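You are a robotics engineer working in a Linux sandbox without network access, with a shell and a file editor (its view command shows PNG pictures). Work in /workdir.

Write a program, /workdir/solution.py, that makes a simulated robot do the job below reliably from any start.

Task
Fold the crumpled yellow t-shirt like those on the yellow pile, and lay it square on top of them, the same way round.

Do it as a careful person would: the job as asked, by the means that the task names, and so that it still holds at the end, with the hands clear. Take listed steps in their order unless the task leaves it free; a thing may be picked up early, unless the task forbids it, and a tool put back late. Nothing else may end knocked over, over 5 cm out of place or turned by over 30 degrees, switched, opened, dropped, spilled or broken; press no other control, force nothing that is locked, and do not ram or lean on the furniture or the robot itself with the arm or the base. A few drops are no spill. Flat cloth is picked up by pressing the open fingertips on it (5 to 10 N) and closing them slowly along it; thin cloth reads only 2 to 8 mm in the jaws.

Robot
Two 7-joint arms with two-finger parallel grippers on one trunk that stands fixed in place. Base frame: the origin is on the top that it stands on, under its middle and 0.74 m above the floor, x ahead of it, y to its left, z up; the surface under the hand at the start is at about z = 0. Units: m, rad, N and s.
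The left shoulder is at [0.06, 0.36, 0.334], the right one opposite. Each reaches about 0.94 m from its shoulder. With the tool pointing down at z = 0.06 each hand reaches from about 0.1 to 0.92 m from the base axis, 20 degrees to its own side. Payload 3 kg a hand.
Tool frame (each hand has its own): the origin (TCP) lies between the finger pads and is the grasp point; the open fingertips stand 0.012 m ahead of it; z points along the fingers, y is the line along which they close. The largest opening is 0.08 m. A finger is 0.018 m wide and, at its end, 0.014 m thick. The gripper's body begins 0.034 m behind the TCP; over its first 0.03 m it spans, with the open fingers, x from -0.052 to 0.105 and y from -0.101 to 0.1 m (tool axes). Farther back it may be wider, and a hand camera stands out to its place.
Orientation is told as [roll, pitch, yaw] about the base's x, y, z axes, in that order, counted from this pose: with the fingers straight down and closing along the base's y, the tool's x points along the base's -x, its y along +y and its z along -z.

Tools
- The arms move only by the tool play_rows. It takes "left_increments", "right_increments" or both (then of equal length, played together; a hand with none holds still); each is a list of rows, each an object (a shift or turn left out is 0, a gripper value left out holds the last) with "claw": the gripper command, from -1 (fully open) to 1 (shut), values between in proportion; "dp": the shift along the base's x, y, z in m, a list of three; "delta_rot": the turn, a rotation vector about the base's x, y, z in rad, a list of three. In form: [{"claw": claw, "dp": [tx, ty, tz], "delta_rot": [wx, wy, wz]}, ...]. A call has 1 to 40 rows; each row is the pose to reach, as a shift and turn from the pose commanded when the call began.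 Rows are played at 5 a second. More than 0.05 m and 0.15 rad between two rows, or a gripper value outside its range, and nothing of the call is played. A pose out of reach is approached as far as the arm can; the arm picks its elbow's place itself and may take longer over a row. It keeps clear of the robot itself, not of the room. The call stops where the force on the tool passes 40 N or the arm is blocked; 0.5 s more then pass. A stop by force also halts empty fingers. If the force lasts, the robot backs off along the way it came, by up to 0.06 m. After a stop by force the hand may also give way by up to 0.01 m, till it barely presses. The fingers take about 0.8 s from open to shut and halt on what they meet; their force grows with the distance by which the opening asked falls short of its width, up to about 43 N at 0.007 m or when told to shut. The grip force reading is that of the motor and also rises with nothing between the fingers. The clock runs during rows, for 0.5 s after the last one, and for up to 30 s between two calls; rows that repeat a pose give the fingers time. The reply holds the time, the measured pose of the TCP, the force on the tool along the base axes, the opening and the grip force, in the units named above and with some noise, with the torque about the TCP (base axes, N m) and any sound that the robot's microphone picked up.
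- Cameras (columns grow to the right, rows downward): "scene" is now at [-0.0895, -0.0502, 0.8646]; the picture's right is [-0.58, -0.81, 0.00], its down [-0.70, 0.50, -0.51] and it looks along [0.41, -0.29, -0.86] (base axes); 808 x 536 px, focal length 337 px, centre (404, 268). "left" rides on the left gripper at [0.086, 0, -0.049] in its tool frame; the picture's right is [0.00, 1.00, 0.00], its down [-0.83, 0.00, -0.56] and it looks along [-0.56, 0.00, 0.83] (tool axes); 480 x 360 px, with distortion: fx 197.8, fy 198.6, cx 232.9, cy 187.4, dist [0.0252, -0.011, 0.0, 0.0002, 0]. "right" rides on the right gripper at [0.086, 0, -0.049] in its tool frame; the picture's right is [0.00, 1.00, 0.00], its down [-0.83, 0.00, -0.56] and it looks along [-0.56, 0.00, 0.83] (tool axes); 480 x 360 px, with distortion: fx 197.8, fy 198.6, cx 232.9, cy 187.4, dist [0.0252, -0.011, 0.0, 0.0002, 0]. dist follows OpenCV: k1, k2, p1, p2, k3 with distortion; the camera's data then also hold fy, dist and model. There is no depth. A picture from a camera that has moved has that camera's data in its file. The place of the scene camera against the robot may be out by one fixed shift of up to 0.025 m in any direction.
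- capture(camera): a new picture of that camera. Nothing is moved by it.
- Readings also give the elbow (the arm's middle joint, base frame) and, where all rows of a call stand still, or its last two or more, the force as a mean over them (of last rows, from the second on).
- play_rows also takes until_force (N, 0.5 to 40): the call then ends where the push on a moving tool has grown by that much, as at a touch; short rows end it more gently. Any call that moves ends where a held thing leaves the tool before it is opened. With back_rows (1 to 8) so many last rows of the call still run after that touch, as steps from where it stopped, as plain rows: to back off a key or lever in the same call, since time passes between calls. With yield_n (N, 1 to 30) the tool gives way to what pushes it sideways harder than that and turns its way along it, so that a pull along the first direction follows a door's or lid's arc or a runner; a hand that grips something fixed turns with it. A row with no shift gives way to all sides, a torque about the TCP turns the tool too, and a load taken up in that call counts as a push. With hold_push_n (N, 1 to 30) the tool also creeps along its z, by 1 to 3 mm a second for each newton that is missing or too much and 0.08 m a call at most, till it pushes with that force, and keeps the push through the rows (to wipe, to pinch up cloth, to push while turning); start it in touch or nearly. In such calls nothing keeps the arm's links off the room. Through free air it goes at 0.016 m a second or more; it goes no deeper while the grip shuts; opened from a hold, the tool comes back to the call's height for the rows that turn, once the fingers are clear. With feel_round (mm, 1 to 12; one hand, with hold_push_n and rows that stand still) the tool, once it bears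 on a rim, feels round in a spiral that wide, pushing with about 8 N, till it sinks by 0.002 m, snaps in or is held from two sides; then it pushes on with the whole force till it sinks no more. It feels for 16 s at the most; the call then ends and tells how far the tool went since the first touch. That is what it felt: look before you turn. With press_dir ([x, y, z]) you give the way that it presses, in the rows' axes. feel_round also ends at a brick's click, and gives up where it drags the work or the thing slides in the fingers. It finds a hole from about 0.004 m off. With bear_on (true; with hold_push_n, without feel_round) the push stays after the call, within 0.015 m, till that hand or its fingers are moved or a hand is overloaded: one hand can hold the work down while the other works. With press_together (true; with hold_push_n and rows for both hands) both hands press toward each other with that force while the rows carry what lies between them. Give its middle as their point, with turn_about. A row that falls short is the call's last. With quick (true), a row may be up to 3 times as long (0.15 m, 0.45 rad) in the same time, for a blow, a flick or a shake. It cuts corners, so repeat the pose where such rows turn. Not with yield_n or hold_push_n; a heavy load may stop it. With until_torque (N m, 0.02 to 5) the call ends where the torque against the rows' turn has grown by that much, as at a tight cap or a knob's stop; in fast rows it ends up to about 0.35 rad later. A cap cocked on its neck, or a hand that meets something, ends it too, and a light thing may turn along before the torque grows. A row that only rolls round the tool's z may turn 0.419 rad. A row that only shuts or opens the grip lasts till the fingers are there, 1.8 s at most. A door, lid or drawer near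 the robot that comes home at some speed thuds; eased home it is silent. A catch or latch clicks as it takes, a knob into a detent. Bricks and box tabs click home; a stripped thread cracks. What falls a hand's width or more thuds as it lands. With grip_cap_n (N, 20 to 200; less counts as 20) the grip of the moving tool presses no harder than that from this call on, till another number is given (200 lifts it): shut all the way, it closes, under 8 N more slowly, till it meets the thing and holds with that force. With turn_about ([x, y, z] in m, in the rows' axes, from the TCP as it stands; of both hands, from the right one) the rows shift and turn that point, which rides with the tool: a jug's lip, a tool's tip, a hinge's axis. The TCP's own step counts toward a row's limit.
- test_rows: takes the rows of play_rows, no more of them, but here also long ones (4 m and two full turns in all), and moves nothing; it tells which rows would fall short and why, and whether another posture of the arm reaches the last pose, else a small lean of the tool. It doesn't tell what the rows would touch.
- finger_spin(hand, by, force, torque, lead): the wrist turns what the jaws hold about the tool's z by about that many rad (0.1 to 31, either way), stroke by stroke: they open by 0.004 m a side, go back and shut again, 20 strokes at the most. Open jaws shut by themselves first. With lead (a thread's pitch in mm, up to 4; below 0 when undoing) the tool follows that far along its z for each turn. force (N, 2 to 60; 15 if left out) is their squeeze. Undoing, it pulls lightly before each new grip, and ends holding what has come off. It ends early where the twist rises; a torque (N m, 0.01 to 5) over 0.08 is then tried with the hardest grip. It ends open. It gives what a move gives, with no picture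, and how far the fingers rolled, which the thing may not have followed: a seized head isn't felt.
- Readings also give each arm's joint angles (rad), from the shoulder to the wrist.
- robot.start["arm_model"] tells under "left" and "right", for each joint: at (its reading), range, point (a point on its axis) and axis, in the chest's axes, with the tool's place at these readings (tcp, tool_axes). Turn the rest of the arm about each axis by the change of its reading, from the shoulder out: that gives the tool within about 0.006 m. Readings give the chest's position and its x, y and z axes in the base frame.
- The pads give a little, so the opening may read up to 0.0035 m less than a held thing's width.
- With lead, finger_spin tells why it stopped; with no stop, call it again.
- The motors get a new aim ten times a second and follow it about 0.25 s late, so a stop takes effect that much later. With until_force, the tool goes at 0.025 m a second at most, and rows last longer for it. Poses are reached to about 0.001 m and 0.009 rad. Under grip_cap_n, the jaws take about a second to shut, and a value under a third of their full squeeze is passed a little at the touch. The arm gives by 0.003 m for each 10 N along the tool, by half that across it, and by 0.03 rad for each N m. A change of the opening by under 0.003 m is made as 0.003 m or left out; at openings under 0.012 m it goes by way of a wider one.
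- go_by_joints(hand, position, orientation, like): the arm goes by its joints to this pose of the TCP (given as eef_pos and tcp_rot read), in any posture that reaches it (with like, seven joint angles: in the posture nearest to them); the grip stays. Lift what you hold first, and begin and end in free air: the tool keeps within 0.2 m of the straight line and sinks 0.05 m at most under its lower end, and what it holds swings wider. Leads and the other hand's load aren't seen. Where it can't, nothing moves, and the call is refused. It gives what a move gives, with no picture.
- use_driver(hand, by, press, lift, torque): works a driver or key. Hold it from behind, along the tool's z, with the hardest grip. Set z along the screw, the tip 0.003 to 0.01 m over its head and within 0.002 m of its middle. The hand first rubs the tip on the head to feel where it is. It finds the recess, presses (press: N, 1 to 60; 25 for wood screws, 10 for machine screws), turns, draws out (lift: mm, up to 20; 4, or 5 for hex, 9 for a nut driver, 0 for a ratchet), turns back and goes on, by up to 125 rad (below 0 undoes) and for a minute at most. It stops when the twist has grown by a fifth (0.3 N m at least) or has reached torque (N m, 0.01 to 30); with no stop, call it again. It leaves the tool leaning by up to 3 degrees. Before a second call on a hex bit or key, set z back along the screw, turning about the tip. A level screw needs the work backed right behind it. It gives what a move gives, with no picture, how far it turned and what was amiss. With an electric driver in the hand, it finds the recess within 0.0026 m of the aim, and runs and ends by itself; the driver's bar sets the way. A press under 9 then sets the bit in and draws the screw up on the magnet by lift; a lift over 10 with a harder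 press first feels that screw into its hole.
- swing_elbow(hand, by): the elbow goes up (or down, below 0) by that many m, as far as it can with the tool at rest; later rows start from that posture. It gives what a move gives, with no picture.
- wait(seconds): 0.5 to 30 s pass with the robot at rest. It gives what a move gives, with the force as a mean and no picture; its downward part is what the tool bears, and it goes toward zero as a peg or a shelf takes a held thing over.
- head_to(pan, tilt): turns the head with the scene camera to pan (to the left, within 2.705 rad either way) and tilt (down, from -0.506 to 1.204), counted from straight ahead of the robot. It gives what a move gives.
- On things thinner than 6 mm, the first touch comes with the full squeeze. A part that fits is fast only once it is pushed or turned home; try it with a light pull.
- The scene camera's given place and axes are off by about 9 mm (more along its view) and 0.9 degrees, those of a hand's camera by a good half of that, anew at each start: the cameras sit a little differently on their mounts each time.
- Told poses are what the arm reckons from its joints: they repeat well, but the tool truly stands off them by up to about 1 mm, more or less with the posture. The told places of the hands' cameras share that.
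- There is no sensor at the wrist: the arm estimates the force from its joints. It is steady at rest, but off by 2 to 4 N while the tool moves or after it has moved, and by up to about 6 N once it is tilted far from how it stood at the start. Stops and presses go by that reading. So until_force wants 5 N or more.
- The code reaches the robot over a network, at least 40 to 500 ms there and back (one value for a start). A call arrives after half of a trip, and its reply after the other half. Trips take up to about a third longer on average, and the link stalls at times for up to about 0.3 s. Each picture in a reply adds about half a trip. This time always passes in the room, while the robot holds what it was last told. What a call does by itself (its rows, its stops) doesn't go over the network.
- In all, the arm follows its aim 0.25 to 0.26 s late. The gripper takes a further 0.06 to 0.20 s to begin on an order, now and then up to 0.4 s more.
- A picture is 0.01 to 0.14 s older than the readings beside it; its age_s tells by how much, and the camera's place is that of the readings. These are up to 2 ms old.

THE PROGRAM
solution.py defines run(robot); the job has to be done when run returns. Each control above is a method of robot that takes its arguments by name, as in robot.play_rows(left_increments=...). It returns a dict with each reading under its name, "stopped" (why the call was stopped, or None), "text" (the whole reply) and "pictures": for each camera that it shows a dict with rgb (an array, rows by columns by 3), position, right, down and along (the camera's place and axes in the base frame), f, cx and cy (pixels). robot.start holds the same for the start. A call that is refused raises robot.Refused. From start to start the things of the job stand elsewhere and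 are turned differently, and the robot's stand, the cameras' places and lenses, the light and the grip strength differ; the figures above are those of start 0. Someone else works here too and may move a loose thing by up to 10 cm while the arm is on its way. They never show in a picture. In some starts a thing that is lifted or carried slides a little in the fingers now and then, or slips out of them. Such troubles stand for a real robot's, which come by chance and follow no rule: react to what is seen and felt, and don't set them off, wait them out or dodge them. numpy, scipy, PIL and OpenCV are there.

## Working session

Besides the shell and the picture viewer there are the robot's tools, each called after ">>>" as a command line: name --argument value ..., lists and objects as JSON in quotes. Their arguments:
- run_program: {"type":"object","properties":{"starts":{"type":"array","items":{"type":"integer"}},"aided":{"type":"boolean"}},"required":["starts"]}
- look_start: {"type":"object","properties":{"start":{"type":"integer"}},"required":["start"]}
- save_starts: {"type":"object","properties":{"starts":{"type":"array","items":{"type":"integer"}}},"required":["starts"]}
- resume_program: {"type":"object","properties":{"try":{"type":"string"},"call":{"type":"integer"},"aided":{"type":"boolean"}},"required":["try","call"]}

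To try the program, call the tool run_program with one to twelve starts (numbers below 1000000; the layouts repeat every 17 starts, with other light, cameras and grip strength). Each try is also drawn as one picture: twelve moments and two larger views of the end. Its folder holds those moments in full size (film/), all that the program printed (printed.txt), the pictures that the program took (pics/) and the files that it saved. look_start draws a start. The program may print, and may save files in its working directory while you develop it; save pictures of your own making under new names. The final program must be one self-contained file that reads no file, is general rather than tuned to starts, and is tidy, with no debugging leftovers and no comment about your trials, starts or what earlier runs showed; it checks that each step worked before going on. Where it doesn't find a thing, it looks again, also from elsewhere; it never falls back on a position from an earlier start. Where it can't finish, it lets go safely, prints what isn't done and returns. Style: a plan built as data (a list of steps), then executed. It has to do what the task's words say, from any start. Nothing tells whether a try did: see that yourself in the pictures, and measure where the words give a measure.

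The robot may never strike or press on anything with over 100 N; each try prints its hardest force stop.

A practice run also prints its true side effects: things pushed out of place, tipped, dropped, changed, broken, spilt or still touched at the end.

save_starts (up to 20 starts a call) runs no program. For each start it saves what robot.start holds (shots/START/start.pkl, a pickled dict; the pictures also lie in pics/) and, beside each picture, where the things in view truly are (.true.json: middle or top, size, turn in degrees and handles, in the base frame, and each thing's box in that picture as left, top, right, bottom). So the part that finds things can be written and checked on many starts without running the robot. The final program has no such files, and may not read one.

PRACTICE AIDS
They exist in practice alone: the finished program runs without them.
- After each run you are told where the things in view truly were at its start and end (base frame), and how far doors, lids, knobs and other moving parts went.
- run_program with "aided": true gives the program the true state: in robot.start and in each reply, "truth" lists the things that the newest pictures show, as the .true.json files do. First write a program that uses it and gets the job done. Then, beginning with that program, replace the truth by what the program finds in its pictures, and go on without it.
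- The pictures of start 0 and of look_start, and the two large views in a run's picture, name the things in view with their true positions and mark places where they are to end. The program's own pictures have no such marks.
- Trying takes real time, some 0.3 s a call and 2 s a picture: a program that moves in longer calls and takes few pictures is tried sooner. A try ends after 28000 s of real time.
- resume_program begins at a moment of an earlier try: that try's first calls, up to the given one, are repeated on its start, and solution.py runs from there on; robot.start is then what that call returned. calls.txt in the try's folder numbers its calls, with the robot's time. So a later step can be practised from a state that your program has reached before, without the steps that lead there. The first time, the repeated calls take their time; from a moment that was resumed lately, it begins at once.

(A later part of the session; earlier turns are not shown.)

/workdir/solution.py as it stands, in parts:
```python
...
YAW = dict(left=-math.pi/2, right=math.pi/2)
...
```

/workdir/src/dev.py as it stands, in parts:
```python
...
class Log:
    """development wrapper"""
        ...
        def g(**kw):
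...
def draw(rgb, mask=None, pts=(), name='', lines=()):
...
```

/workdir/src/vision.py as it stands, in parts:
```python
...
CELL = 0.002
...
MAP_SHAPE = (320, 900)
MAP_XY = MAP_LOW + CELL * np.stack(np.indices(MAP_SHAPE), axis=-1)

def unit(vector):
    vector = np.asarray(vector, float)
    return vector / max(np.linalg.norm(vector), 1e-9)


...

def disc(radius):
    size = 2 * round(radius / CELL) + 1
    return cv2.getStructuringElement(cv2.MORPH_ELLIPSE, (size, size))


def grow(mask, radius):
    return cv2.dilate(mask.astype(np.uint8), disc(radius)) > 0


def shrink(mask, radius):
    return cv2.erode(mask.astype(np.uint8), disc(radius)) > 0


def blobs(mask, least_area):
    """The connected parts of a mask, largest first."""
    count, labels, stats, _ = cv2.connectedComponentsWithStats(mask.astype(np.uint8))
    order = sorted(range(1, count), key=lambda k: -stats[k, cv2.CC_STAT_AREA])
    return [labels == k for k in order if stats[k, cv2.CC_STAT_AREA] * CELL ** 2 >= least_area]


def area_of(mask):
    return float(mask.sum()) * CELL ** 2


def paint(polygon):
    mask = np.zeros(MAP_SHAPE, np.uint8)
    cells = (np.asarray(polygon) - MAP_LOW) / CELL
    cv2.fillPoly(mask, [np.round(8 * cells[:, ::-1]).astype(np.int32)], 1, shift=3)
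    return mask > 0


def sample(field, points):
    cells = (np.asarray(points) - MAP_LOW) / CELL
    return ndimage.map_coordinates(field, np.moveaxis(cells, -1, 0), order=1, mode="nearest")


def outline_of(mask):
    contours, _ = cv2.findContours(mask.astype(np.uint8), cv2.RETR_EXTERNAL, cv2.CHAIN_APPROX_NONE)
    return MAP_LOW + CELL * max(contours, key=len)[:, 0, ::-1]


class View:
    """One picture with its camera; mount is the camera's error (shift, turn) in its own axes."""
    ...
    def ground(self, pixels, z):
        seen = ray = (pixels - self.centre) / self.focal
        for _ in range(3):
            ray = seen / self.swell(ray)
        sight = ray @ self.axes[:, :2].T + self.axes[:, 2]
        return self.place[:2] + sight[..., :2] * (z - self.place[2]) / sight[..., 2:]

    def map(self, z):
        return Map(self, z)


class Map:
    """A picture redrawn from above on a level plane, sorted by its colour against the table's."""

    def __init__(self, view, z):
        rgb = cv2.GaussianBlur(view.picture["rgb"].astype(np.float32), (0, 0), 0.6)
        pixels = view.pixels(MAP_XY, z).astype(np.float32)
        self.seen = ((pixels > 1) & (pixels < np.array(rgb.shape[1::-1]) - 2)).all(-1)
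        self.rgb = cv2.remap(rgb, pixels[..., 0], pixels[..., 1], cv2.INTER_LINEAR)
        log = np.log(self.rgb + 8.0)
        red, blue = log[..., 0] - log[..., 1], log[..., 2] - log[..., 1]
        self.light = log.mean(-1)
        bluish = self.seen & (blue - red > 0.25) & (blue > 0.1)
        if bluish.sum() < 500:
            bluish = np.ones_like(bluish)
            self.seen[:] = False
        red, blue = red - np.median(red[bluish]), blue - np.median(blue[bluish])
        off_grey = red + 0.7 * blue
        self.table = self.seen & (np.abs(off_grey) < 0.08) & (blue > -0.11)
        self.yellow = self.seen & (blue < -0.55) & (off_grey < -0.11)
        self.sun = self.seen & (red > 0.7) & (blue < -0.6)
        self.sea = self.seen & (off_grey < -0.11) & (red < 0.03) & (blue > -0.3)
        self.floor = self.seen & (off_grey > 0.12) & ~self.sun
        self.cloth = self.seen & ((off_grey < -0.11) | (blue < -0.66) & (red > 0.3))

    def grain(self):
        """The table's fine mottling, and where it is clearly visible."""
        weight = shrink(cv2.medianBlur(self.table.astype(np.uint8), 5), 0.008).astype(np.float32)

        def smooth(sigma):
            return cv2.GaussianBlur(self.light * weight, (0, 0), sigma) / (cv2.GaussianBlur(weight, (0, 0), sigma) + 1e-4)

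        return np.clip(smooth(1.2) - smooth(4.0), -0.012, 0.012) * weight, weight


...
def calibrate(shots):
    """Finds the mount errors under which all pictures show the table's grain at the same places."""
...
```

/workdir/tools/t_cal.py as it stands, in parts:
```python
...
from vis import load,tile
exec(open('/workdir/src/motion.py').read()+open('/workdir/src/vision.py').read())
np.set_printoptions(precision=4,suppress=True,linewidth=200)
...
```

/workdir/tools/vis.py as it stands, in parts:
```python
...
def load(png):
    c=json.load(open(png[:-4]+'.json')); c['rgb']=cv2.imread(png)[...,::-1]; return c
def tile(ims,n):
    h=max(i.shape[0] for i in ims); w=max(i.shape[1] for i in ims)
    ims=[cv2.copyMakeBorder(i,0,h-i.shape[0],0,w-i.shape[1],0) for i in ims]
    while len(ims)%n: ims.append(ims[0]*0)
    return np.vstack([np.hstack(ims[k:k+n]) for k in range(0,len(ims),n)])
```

View /workdir/pics/o.png

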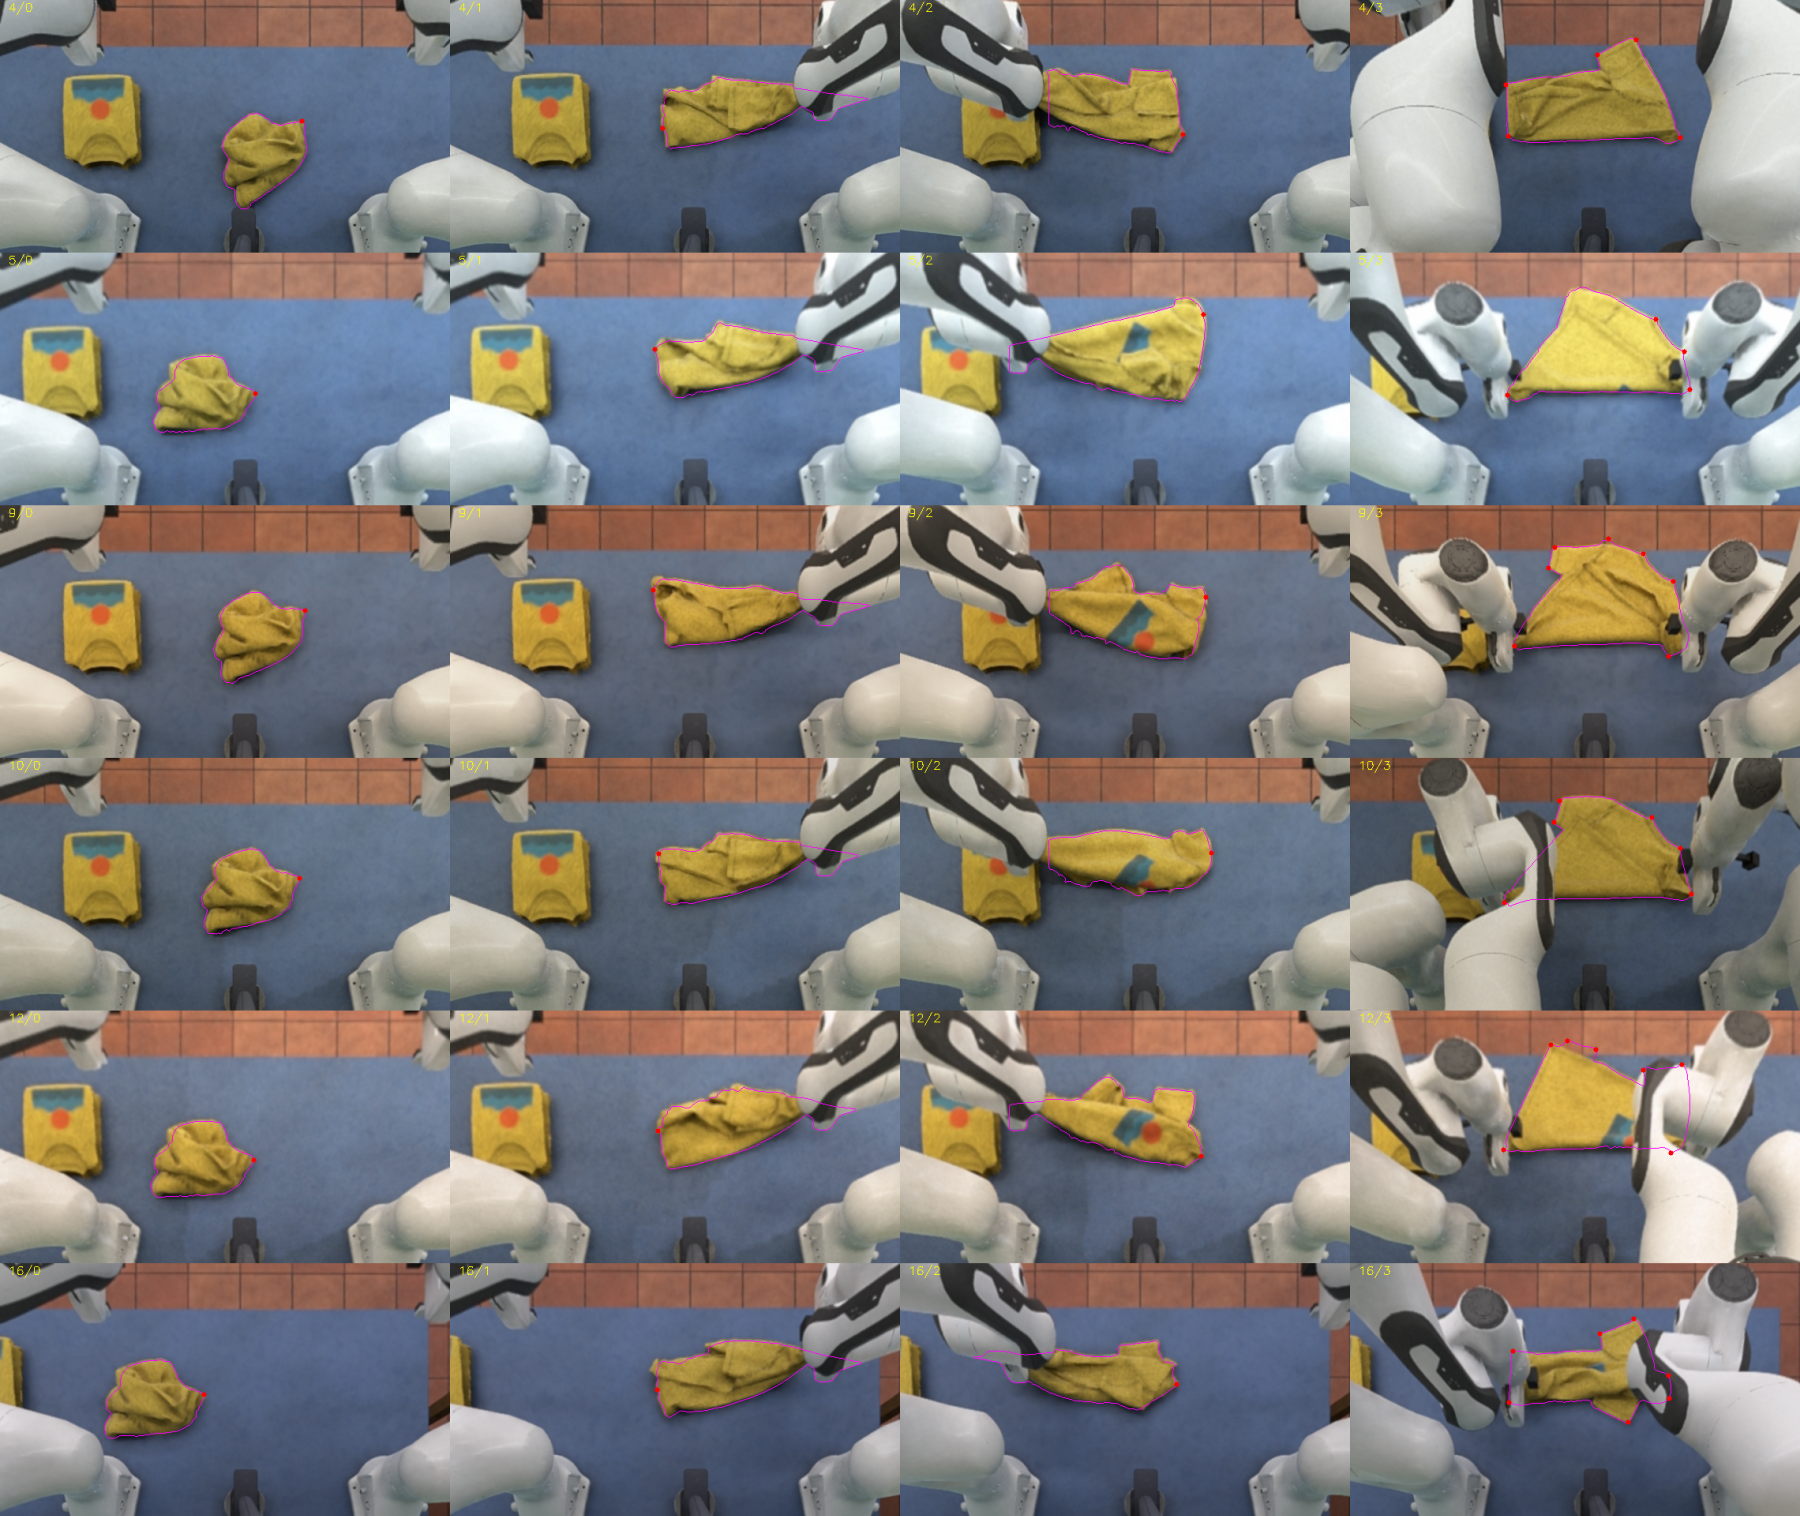

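```bash
cd /workdir; grep -h "span" runs/007_*/log.txt; grep -A6 "^#26" runs/007_start{4,5,12,16}/log.txt | cut -c1-200 | grep -E "#26|q[lr]"; cat > tools/kin.py <<'E'
import pickle, numpy as np
from scipy.spatial.transform import Rotation as R
AM=pickle.load(open('/workdir/shots/0/start.pkl','rb'))['arm_model']
def fk(h,q):
    m=AM[h]; P=np.array(m['point']+[m['tcp']]); A=np.array(m['axis'])
    for i in range(7):
        r=R.from_rotvec(A[i]/np.linalg.norm(A[i])*(q[i]-m['at'][i])); P[i+1:]=P[i]+r.apply(P[i+1:]-P[i]); 
        if i<6: A[i+1:]=r.apply(A[i+1:])
    return P+[0,0,.334]
if __name__=='__main__':
    np.set_printoptions(precision=3,suppress=True)
    print(fk('left',[2.738, 1.052, -1.587, 3.03, 1.489, 1.066, -1.838]))
    print(fk('right',[0.305, -0.735, -0.113, 2.869, -0.087, 1.007, -1.304]))
E
python3 tools/kin.py; cd tools; python3 - <<'E'
from vis import *
import glob
f=sorted(glob.glob('../runs/007_start5/pics/*.png')); g=sorted(glob.glob('../runs/007_start12/pics/*.png'))
cv2.imwrite('../pics/o.png',tile([cv2.imread(x) for x in (f[-4],g[-4])]+[cv2.imread('../runs/005_start4/pics/007_left.png'),cv2.imread(f[-1])],2))
E
```

```text
span 0.4384817919609151
span 0.4298937270535727
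span 0.3598094094848587
span 0.3745662077599131
span 0.438408120676061
span 0.42438138106728435
runs/007_start4/log.txt:#26 play_rows  real 244 clock 52.2 
runs/007_start4/log.txt-        ql [2.515, 1.087, -2.213, 2.773, 0.82, 1.323, -1.892]
runs/007_start4/log.txt-        qr [2.484, 1.045, -2.307, 2.82, 0.735, 1.272, -1.988]
runs/007_start5/log.txt:#26 play_rows  real 199 clock 41.8 
runs/007_start5/log.txt-        ql [0.456, 0.122, -0.166, 3.032, -1.066, -0.021, -0.209]
runs/007_start5/log.txt-        qr [0.372, 0.112, -0.077, 3.037, -1.023, -0.009, -0.257]
runs/007_start12/log.txt:#26 play_rows  real 251 clock 58.3 stopped in row 12 (right hand): the arm was blocked; the commanded pose is now the measured one
runs/007_start12/log.txt-        ql [0.372, 0.112, -0.066, 3.037, -1.012, -0.014, -0.251]
runs/007_start12/log.txt-        qr [-0.485, -1.051, 1.6, 3.0, 1.513, 1.054, -1.878]
runs/007_start16/log.txt:#26 play_rows  real 221 clock 43.0 
runs/007_start16/log.txt-        ql [0.11, 0.077, 0.393, 3.033, -0.66, 0.045, -0.407]
runs/007_start16/log.txt-        qr [2.845, 0.682, -1.742, 3.0, 1.236, 0.719, -1.649]
[[ 0.06   0.36   0.334]
 [ 0.06   0.36   0.334]
 [-0.192  0.252  0.491]
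 [-0.159  0.177  0.492]
 [ 0.188  0.189  0.309]
 [ 0.188  0.189  0.309]
 [ 0.272  0.213  0.201]
 [ 0.271  0.213  0.101]]
[[ 0.06  -0.36   0.334]
 [ 0.06  -0.36   0.334]
 [-0.142 -0.424  0.568]
 [-0.081 -0.414  0.623]
 [ 0.276 -0.323  0.487]
 [ 0.276 -0.323  0.487]
 [ 0.36  -0.3    0.38 ]
 [ 0.36  -0.3    0.28 ]]
```

View /workdir/pics/o.png

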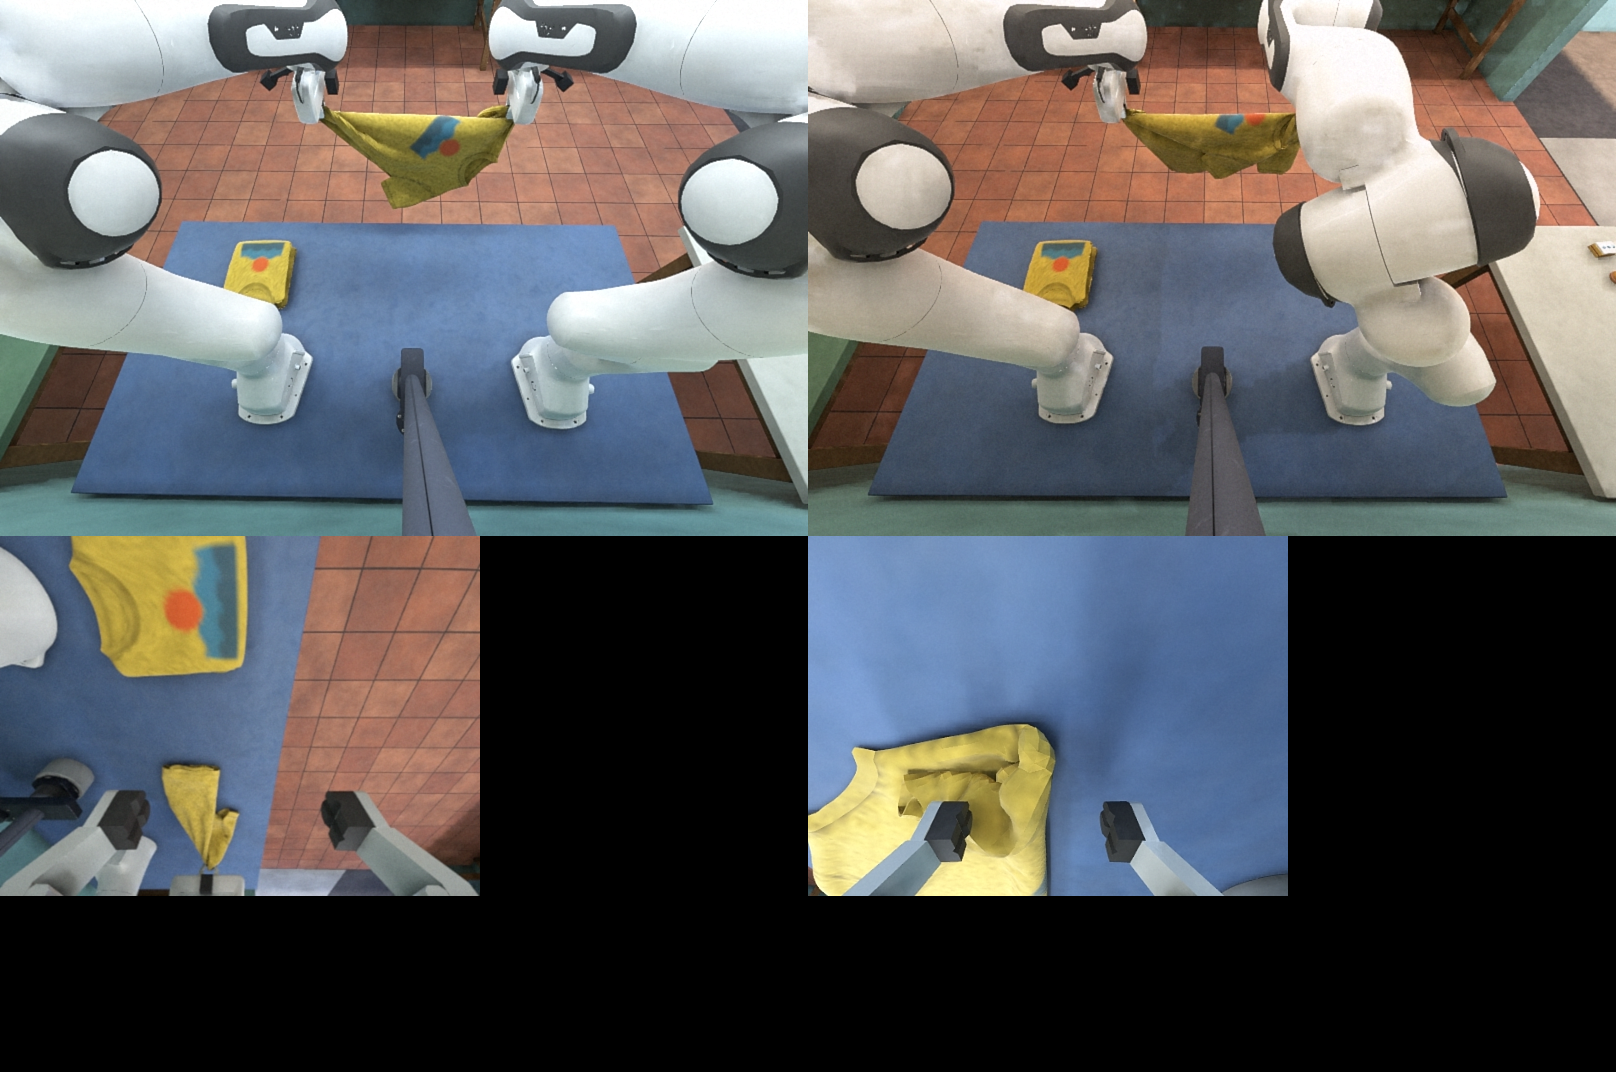

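```bash
cd /workdir; cat > src/motion.py <<'E'
import math
import time
from collections import namedtuple

import cv2
import numpy as np
from scipy import ndimage, optimize
from scipy.spatial.transform import Rotation

HANDS = ("left", "right")
OTHER = {"left": "right", "right": "left"}
SIDE = {"left": 1.0, "right": -1.0}


def unit(vector):
    vector = np.asarray(vector, float)
    return vector / max(np.linalg.norm(vector), 1e-9)


def heading(vector):
    return math.atan2(vector[1], vector[0])


def direction(angle):
    return np.array([math.cos(angle), math.sin(angle)])


def across(vector):
    """The vector turned a quarter turn to the left."""
    return np.array([-vector[1], vector[0]])


def wrap(angle, middle=0.0, period=2 * math.pi):
    return middle + (angle - middle + period / 2) % period - period / 2


# ---------------------------------------------------------------- arms

SHOULDER = {"left": np.array([0.06, 0.36]), "right": np.array([0.06, -0.36])}
SHOULDER_HEIGHT = 0.334
UPPER_ARM, FOREARM, ELBOW_OFFSET = 0.3266, 0.3928, 0.2554
WRIST_BACK, WRIST_ASIDE = 0.207, 0.088
LEAST_WRIST_REACH = 0.255       # nearer to its shoulder, the arm swings its elbow round
ELBOW_LIMIT_X = -0.11           # a wall stands close behind the robot
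INWARD_YAW = {"left": -math.pi / 2, "right": math.pi / 2}
MAX_ROWS = 40
ROW_TIME = 0.2


class Pose(namedtuple("Pose", "xy z yaw lean")):
    """A tool pose: the fingers are tipped toward the level vector lean, by its length in rad."""

    def __new__(cls, xy, z, yaw, lean=(0.0, 0.0)):
        return super().__new__(cls, np.array(xy, float), float(z), float(yaw), np.array(lean, float))

    @property
    def position(self):
        return np.append(self.xy, self.z)

    @property
    def rotation(self):
        return Rotation.from_rotvec([self.lean[1], -self.lean[0], 0.0]) * Rotation.from_rotvec([0.0, 0.0, self.yaw])

    def at(self, z):
        return Pose(self.xy, z, self.yaw, self.lean)

    def toward(self, goal, share):
        return Pose(*(here + share * (there - here) for here, there in zip(self, goal)))


def needed_lean(hand, xy, z):
    """How far the fingers must point toward their own arm's foot for the arm to keep its posture."""
    out = xy - SHOULDER[hand]
    lean = np.arange(-0.9, 0.9, 0.005)
    radial = np.linalg.norm(out) + WRIST_BACK * np.sin(lean) - WRIST_ASIDE * np.cos(lean)
    rise = z + WRIST_BACK * np.cos(lean) + WRIST_ASIDE * np.sin(lean) - SHOULDER_HEIGHT
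    reach = np.hypot(radial, rise)
    spread = np.arccos(np.clip((UPPER_ARM ** 2 + reach ** 2 - FOREARM ** 2) / (2 * UPPER_ARM * reach), -1, 1))
    elbow_x = SHOULDER[hand][0] + UPPER_ARM * np.sin(np.arctan2(radial, rise) - spread - ELBOW_OFFSET) * unit(out)[0]
    cramped = (reach < LEAST_WRIST_REACH) | (elbow_x < ELBOW_LIMIT_X) | (radial < 0.05)
    return float(lean[cramped].max(initial=-0.9))


def eased(hand, pose):
    """The pose with the lean that the arm needs there, raised if the gripper's body would meet the table."""
    inward = unit(SHOULDER[hand] - pose.xy)
    lean = pose.lean + inward * max(0.0, needed_lean(hand, pose.xy, pose.z) - pose.lean @ inward)
    pose = Pose(pose.xy, pose.z, pose.yaw, lean)
    body = pose.rotation.apply([[x, y, 0.034] for x in (0.052, -0.105) for y in (0.1, -0.1)])
    return pose.at(max(pose.z, 0.008 - body[:, 2].min()))


def jaw_yaw(hand, closing):
    """The yaw at which the fingers close along a direction, with the camera away from the other hand."""
    return wrap(heading(closing) - math.pi / 2, 0.9 * INWARD_YAW[hand], math.pi)


class Arms:
    """Queues rows for both hands and plays them in as few calls as possible."""

    def __init__(self, robot):
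        self.robot = robot
        self.state = robot.start
        self.goal = {hand: self.measured(hand) for hand in HANDS}
        self.aim = dict(self.goal)
        self.queue = []

    def measured(self, hand):
        rotation = Rotation.from_euler("xyz", self.state[hand + "_tcp_rot"])
        fingers = rotation.apply([0.0, 0.0, -1.0])
        lean = unit(fingers[:2]) * math.acos(np.clip(-fingers[2], -1, 1))
        yaw = (Pose((0, 0), 0, 0, lean).rotation.inv() * rotation).as_rotvec()[2]
        position = self.state[hand + "_eef_pos"]
        return Pose(position[:2], position[2], wrap(yaw, 0.7 * INWARD_YAW[hand]), lean)

    def width(self, hand):
        return self.state[hand + "_width"]

    def push(self, hand):
        return self.state[hand + "_ft_force"][2]

    def to(self, goals, speed=0.24, rows=1, opening=None):
        """Queues a straight move; a speed over 0.25 m/s uses the robot's long rows."""
        start, self.goal = self.goal, {**self.goal, **goals}

        def poses(share):
            return {hand: eased(hand, start[hand].toward(self.goal[hand], share)) if hand in goals else before[hand]
                    for hand in HANDS}

        before = self.queue[-1][0] if self.queue else self.aim
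        step = speed * ROW_TIME
        shares = np.linspace(0.0, 1.0, 13)
        path = [before] + [poses(share) for share in shares[1:]]
        cost = np.cumsum([0.0] + [1e-6 + max(
            max(np.linalg.norm(b[hand].position - a[hand].position) / step,
                (b[hand].rotation * a[hand].rotation.inv()).magnitude() / np.clip(2.2 * step, 0.1, 0.3))
            for hand in HANDS) for a, b in zip(path, path[1:])])
        rows = max(rows, math.ceil(cost[-1]))
        claws = {hand: float(np.clip(1.0 - gap / 0.04, -1.0, 1.0)) for hand, gap in (opening or {}).items()}
        for share in np.interp(np.arange(1, rows + 1) / rows * cost[-1], cost, shares):
            self.queue.append((poses(share), claws, speed > 0.25))
        return self

    def rest(self, seconds, opening=None):
        return self.to({}, rows=max(1, round(seconds / ROW_TIME)), opening=opening)

    def rows_for(self, hand, part):
        aim, rows = self.aim[hand], []
        for poses, claws, _ in part:
            rows.append({"dp": (poses[hand].position - aim.position).tolist(),
                         "delta_rot": (poses[hand].rotation * aim.rotation.inv()).as_rotvec().tolist()})
            if hand in claws:
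                rows[-1]["claw"] = claws[hand]
        return rows if any("claw" in row or np.abs(row["dp"] + row["delta_rot"]).max() > 1e-6 for row in rows) else None

    def play(self, **options):
        """Plays the queue; returns why it was stopped, or None."""
        queue, self.queue = self.queue, []
        for first in range(0, len(queue), MAX_ROWS):
            part = queue[first:first + MAX_ROWS]
            rows = {hand: self.rows_for(hand, part) for hand in HANDS}
            moving = [hand for hand in HANDS if rows[hand]]
            if not moving:
                self.state = self.robot.wait(seconds=max(0.5, ROW_TIME * len(part)))
                continue
            quick = {"quick": True} if any(row[2] for row in part) else {}
            self.state = self.robot.play_rows(**{hand + "_increments": rows[hand] for hand in moving}, **quick, **options)
            astray = [hand for hand in moving
                      if np.linalg.norm(part[-1][0][hand].position - self.measured(hand).position) > 0.015]
            if self.state["stopped"] or astray:
                self.aim.update({hand: self.measured(hand) for hand in moving})
                self.goal = dict(self.aim)
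                return self.state["stopped"] or "the %s hand fell short" % astray[0]
            self.aim.update({hand: part[-1][0][hand] for hand in moving})
        return None
E
python3 - <<'E'
s=open('/workdir/src/vision.py').read()
a=s.index('def unit(vector)'); b=s.index('def disc(radius)')
s=s[:a]+s[b:]
a=s.index('    def map(self, z):'); b=s.index('    def grain(self):')
s=s[:a]+'''    def map(self, z):
        """The picture redrawn from above on a level plane."""
        return Colours(self.picture["rgb"], self.pixels(MAP_XY, z))


def chroma(rgb):
    log = np.log(rgb + 8.0)
    return log[..., 0] - log[..., 1], log[..., 2] - log[..., 1], log.mean(-1)


class Colours:
    """A picture sampled at a grid of pixels and sorted by colour, measured against the table's blue."""

    def __init__(self, rgb, pixels):
        rgb = cv2.GaussianBlur(rgb.astype(np.float32), (0, 0), 0.6)
        red, blue, _ = chroma(rgb[::3, ::3])
        bluish = (blue - red > 0.25) & (blue > 0.1)
        usable = bluish.sum() > 200
        table_red, table_blue = (np.median(red[bluish]), np.median(blue[bluish])) if usable else (-0.18, 0.25)
        pixels = pixels.astype(np.float32)
        self.seen = ((pixels > 1) & (pixels < np.array(rgb.shape[1::-1]) - 2)).all(-1)
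        self.rgb = cv2.remap(rgb, pixels[..., 0], pixels[..., 1], cv2.INTER_LINEAR)
        red, blue, self.light = chroma(self.rgb)
        red, blue = red - table_red, blue - table_blue
        off_grey = red + 0.7 * blue
        self.table = self.seen & (np.abs(off_grey) < 0.08) & (blue > -0.11)
        self.yellow = self.seen & (blue < -0.45) & (off_grey < -0.11)
        self.sun = self.seen & (red > 0.7) & (blue < -0.6)
        self.sea = self.seen & (off_grey < -0.11) & (red < 0.03) & (blue > -0.3)
        self.floor = self.seen & (off_grey > 0.12) & (blue > -0.58)
        self.cloth = self.seen & ((off_grey < -0.11) | (blue < -0.7) & (red > 0.3))

'''+s[b:]
open('/workdir/src/vision.py','w').write(s)
E
cat > src/exp.py <<'E'


def tips(mask, radius=0.03):
    pts = outline_of(mask)
    k = disc(radius).astype(np.float32); k /= k.sum()
    inside = sample(cv2.filter2D(mask.astype(np.float32), -1, k), pts)
    return pts, inside
def tip_axis(mask, p, radius=0.04):
    xy = MAP_XY[mask]; near = xy[np.linalg.norm(xy-p, axis=1) < radius]
    return unit(p - near.mean(0))

def run(robot):
    robot = Log(robot); a = Arms(robot); YAW = INWARD_YAW
    robot.head_to(pan=0, tilt=1.1)
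    shots = []
    def shot(c): return robot.capture(camera=c)['pictures'][c]
    a.to(dict(left=Pose((0.44,0.42),0.30,0,(-0.5,0)), right=Pose((0.44,-0.22),0.30,0,(-0.5,0))),speed=0.5).rest(0.4).play()
    shots += [(c, shot(c)) for c in HANDS]
    home = dict(left=Pose((0.38,0.25),0.26,YAW['left']), right=Pose((0.38,-0.28),0.26,YAW['right']))
    a.to(home,speed=0.5).rest(0.4).play()
    shots += [(c, shot(c)) for c in ('scene','left','right')]
    mounts, n = calibrate(shots); pickle.dump(mounts, open('mounts.pkl','wb'))
    M = View('left', shots[0][1], mounts['left']).map(0.035); pc = MAP_XY[blobs(M.sun,0.0008)[0]].mean(0) - [0.026,0]
    box = pc + np.array([[.125,.105],[.125,-.11],[-.135,-.11],[-.135,.105]])
    def look(cams, z=0.004):
        cloth = np.zeros(MAP_SHAPE,bool); table = cloth.copy(); rgb=None
        for c in cams:
            v = View(c, shot(c), mounts[c]); m = v.map(z)
            sh = np.vstack([box, v.ground(v.pixels(box,0.045), z)])
            ok = ~paint(cv2.convexHull(sh.astype(np.float32))[:,0])
            cloth |= m.cloth & grow(m.yellow,0.03) & ok; table |= (m.table | m.floor & (MAP_XY[...,0]>0.44)) & ok
            if rgb is None: rgb = m.rgb
        mask = ndimage.binary_fill_holes(shrink(grow(cloth & ~table,0.004),0.004))
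        mask = grow(shrink(mask,0.002),0.002)
        return blobs(mask, 0.002)[0], rgb
    def pinch(grips, z=0.0135, gap=0.05):
        above = {h: Pose(p - 0.005*d, 0.12, jaw_yaw(h, d)) for h,(p,d) in grips.items()}
        a.to(above, speed=0.6, opening={h: gap for h in grips})
        a.to({h: g.at(0.03) for h,g in above.items()}, speed=0.4)
        a.to({h: g.at(z) for h,g in above.items()}, speed=0.06).rest(0.2).play()
        a.rest(0.2, {h:0 for h in grips}).play()
    def release(hands):
        a.rest(0.2, {h:0.06 for h in hands})
        a.to({h: a.goal[h].at(a.goal[h].z+0.08) for h in hands}, speed=0.4)
    mask, rgb = look(('scene','left','right'), 0.01)
    pts, ins = tips(mask); p = pts[ins.argmin()]
    hand = 'right'
    pinch({hand: (p, tip_axis(mask,p))}, z=0.015)
    yc = min(0.0, pc[1]-0.33)
    for k in range(4):
        s = SIDE[hand]; o = OTHER[hand]
        a.to({hand: a.goal[hand].at(0.15), o: Pose((0.40,-s*0.42+yc),0.26,YAW[o])}, speed=0.5)
        a.to({hand: Pose((0.33, yc - s*0.17), 0.54, YAW[hand])}, speed=0.5).rest(0.4)
        a.to({hand: Pose((0.33, yc - s*0.17), 0.45, YAW[hand])}, speed=0.3)
        a.to({hand: Pose((0.38, yc + s*0.3), 0.09, YAW[hand]), o: Pose((0.38,-s*0.3+yc),0.24,YAW[o])}, speed=0.35).play()
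        mask, rgb = look(('scene', o))
        pts, ins = tips(mask); dist = np.linalg.norm(pts-a.aim[hand].xy,axis=1)
        i = (dist - 0.15*ins).argmax(); p = pts[i]
        d = tip_axis(mask, p); draw(rgb, mask, [p], f'len {dist[i]:.3f} {dist.max():.3f} w {a.width(hand)}'); log('tip', p, d, dist[i])
        pinch({o: (p, d)})
        if k > 0 and dist[i] > 0.415 or k == 3: break
        release([hand]); hand = o
    def both(x, z, sp, y=yc): return {h: Pose((x, y+SIDE[h]*sp/2), z, YAW[h]) for h in HANDS}
    def gap(): return np.linalg.norm(a.aim['left'].position-a.aim['right'].position)
    span = gap() + 0.005; log('span', span)
    a.to(both(0.36,0.2,span-0.02),speed=0.4).to(both(0.25,0.36,span),speed=0.4).rest(0.6).play()
    a.to(both(0.25,0.28,span),speed=0.3).to(both(0.48,0.05,span),speed=0.3).to(both(0.55,0.03,span),speed=0.24).play()
    mask, rgb = look(('scene',))
    pts, ins = tips(mask); i = (-pts[:,0] - 0.15*ins).argmax(); p = pts[i]; d = tip_axis(mask,p)
    dist = {h: np.linalg.norm(a.aim[h].xy-p) for h in HANDS}
    keep = min(dist, key=dist.get); o = OTHER[keep]
    draw(rgb, mask, [p], f'keep {keep} {dist[keep]:.3f} {dist[o]:.3f}')
    release([o])
    pinch({o: (p, d)})
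    span = gap(); log('span', span)
    a.to({h: a.goal[h].at(0.12) for h in HANDS},speed=0.4).to(both(0.45,0.47,span),speed=0.4).rest(0.6).play()
    v = View('scene', shot('scene'), mounts['scene'])
    Y, Z = np.meshgrid(np.arange(-0.13,0.13,CELL)+yc, np.arange(0.12,0.42,CELL))
    C = Colours(v.picture['rgb'], v.pixels(np.stack([Y*0+0.45, Y],-1), Z[...,None]))
    front = area_of(C.sun) > 0.0005; log('sun', area_of(C.sun), area_of(C.sea))
    if front:
        a.to(both(0.57,0.45,span),speed=0.4).to(both(0.57,0.12,span),speed=0.4).to(both(0.45,0.04,span),speed=0.3).to(both(0.17,0.03,span,0),speed=0.24)
    else:
        a.to(both(0.14,0.47,span,0),speed=0.3).rest(0.8).to(both(0.14,0.40,span,0),speed=0.24).to(both(0.5,0.05,span),speed=0.24).to(both(0.56,0.03,span),speed=0.24)
    a.play()
    mask, rgb = look(('scene',)); draw(rgb, mask, name=f'front {front}')
    if not front: return
    release(HANDS); a.to(home,speed=0.6).play()
    mask, rgb = look(('scene','left','right')); draw(rgb, mask)
E
cat src/motion.py src/vision.py src/dev.py src/exp.py > solution.py
cat > tools/fake.py <<'E'
# dry run of solution.py against a kinematic dummy: checks row limits and code paths
import sys,pickle,os,numpy as np,glob
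sys.path.insert(0,'/workdir/tools')
from vis import load
from scipy.spatial.transform import Rotation as R
class Fake:
    class Refused(Exception): pass
    def __init__(s,run):
        n=int(run.split('start')[1]); s.start=pickle.load(open(f'/workdir/shots/{n%17}/start.pkl','rb')); s.st={k:v for k,v in s.start.items() if k!='pictures'}
        s.pics={c:[f for f in sorted(glob.glob(run+f'/pics/*_{c}.png'))[1:]] for c in('scene','left','right')}; s.st['clock']=0.
    def head_to(s,**k): return dict(s.st)
    def wait(s,**k): return dict(s.st)
    def go_by_joints(s,hand,position,orientation,like=None):
        s.st[hand+'_eef_pos']=list(position); s.st[hand+'_tcp_rot']=list(orientation); return dict(s.st)
    def capture(s,camera):
        l=s.pics[camera]; f=l.pop(0) if len(l)>1 else l[0]
        return dict(pictures={camera:load(f)},stopped=None,text='')
    def play_rows(s,quick=False,**k):
        for h in('left','right'):
            rows=k.get(h+'_increments')
            if not rows: continue
            assert len(rows)<=40
            p=np.zeros(3); r=R.identity(); m=3 if quick else 1
            for x in rows:
                q=R.from_rotvec(x['delta_rot']); assert np.linalg.norm(x['dp']-p)<=.05*m,(h,x,p); assert (q*r.inv()).magnitude()<=.15*m,(h,x,(q*r.inv()).magnitude())
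                p=np.array(x['dp']); r=q
                if 'claw' in x: s.st[h+'_width']=max(.003,.04*(1-x['claw']))
            s.st[h+'_eef_pos']=list(np.round(s.st[h+'_eef_pos']+p,6)); s.st[h+'_tcp_rot']=list(np.round((r*R.from_euler('xyz',s.st[h+'_tcp_rot'])).as_euler('xyz'),6))
            s.st[h+'_ft_force']=[0,0,max(0,(0.016-s.st[h+'_eef_pos'][2])*3000)]
            n=len(rows)
        s.st['clock']+=.2*n+.5
        return dict(s.st)
if __name__=='__main__':
    run=sys.argv[1]; d='/tmp/fake_start'+run.split('start')[1]; os.makedirs(d,exist_ok=True); os.chdir(d); os.system('rm -f *')
    import runpy; f=Fake('/workdir/runs/'+run); runpy.run_path('/workdir/solution.py')['run'](f); print('ok clock',f.st['clock'])
E
python3 tools/fake.py 007_start5 && grep -E "^      [lr] " /tmp/fake_start5/log.txt | cut -c1-170 | sed 's/np.float64//g' | tail -12
```

```text
ok clock 41.0
      r [(0.462285), (-0.145303), (0.0135)] [(1e-06), (0.0), (0.350025)] F[0, 0, (7.500000000000002)
      r [(0.462285), (-0.145303), (0.0135)] [(1e-06), (0.0), (0.350025)] F[0, 0, (7.500000000000002)
      l [(0.25), (0.232129), (0.36)] [(-0.443453), (0.281114), (-1.634567)] F[0, 0, 0] w0.003 g0.3
      r [(0.25), (-0.232129), (0.36)] [(0.443454), (0.281113), (1.634568)] F[0, 0, 0] w0.003 g0.1
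      l [(0.55), (0.232129), (0.03)] [(0.0), (0.0), (-1.570796)] F[0, 0, 0] w0.003 g0.3
      r [(0.55), (-0.232129), (0.03)] [(1e-06), (-0.0), (1.570797)] F[0, 0, 0] w0.003 g0.1
      r [(0.570643), (0.058145), (0.0135)] [(1e-06), (0.0), (1.190669)] F[0, 0, (7.500000000000002)]
      r [(0.570643), (0.058145), (0.0135)] [(1e-06), (0.0), (1.190669)] F[0, 0, (7.500000000000002)]
      l [(0.45), (0.08799), (0.47)] [(0.0), (0.0), (-1.570796)] F[0, 0, 0] w0.003 g0.3
      r [(0.45), (-0.08799), (0.47)] [(1e-06), (0.0), (1.570797)] F[0, 0, 0] w0.003 g0.1
      l [(0.56), (0.08799), (0.03)] [(0.0), (0.0), (-1.570796)] F[0, 0, 0] w0.003 g0.3
      r [(0.56), (-0.08799), (0.03)] [(1e-06), (0.0), (1.570797)] F[0, 0, 0] w0.003 g0.1
```

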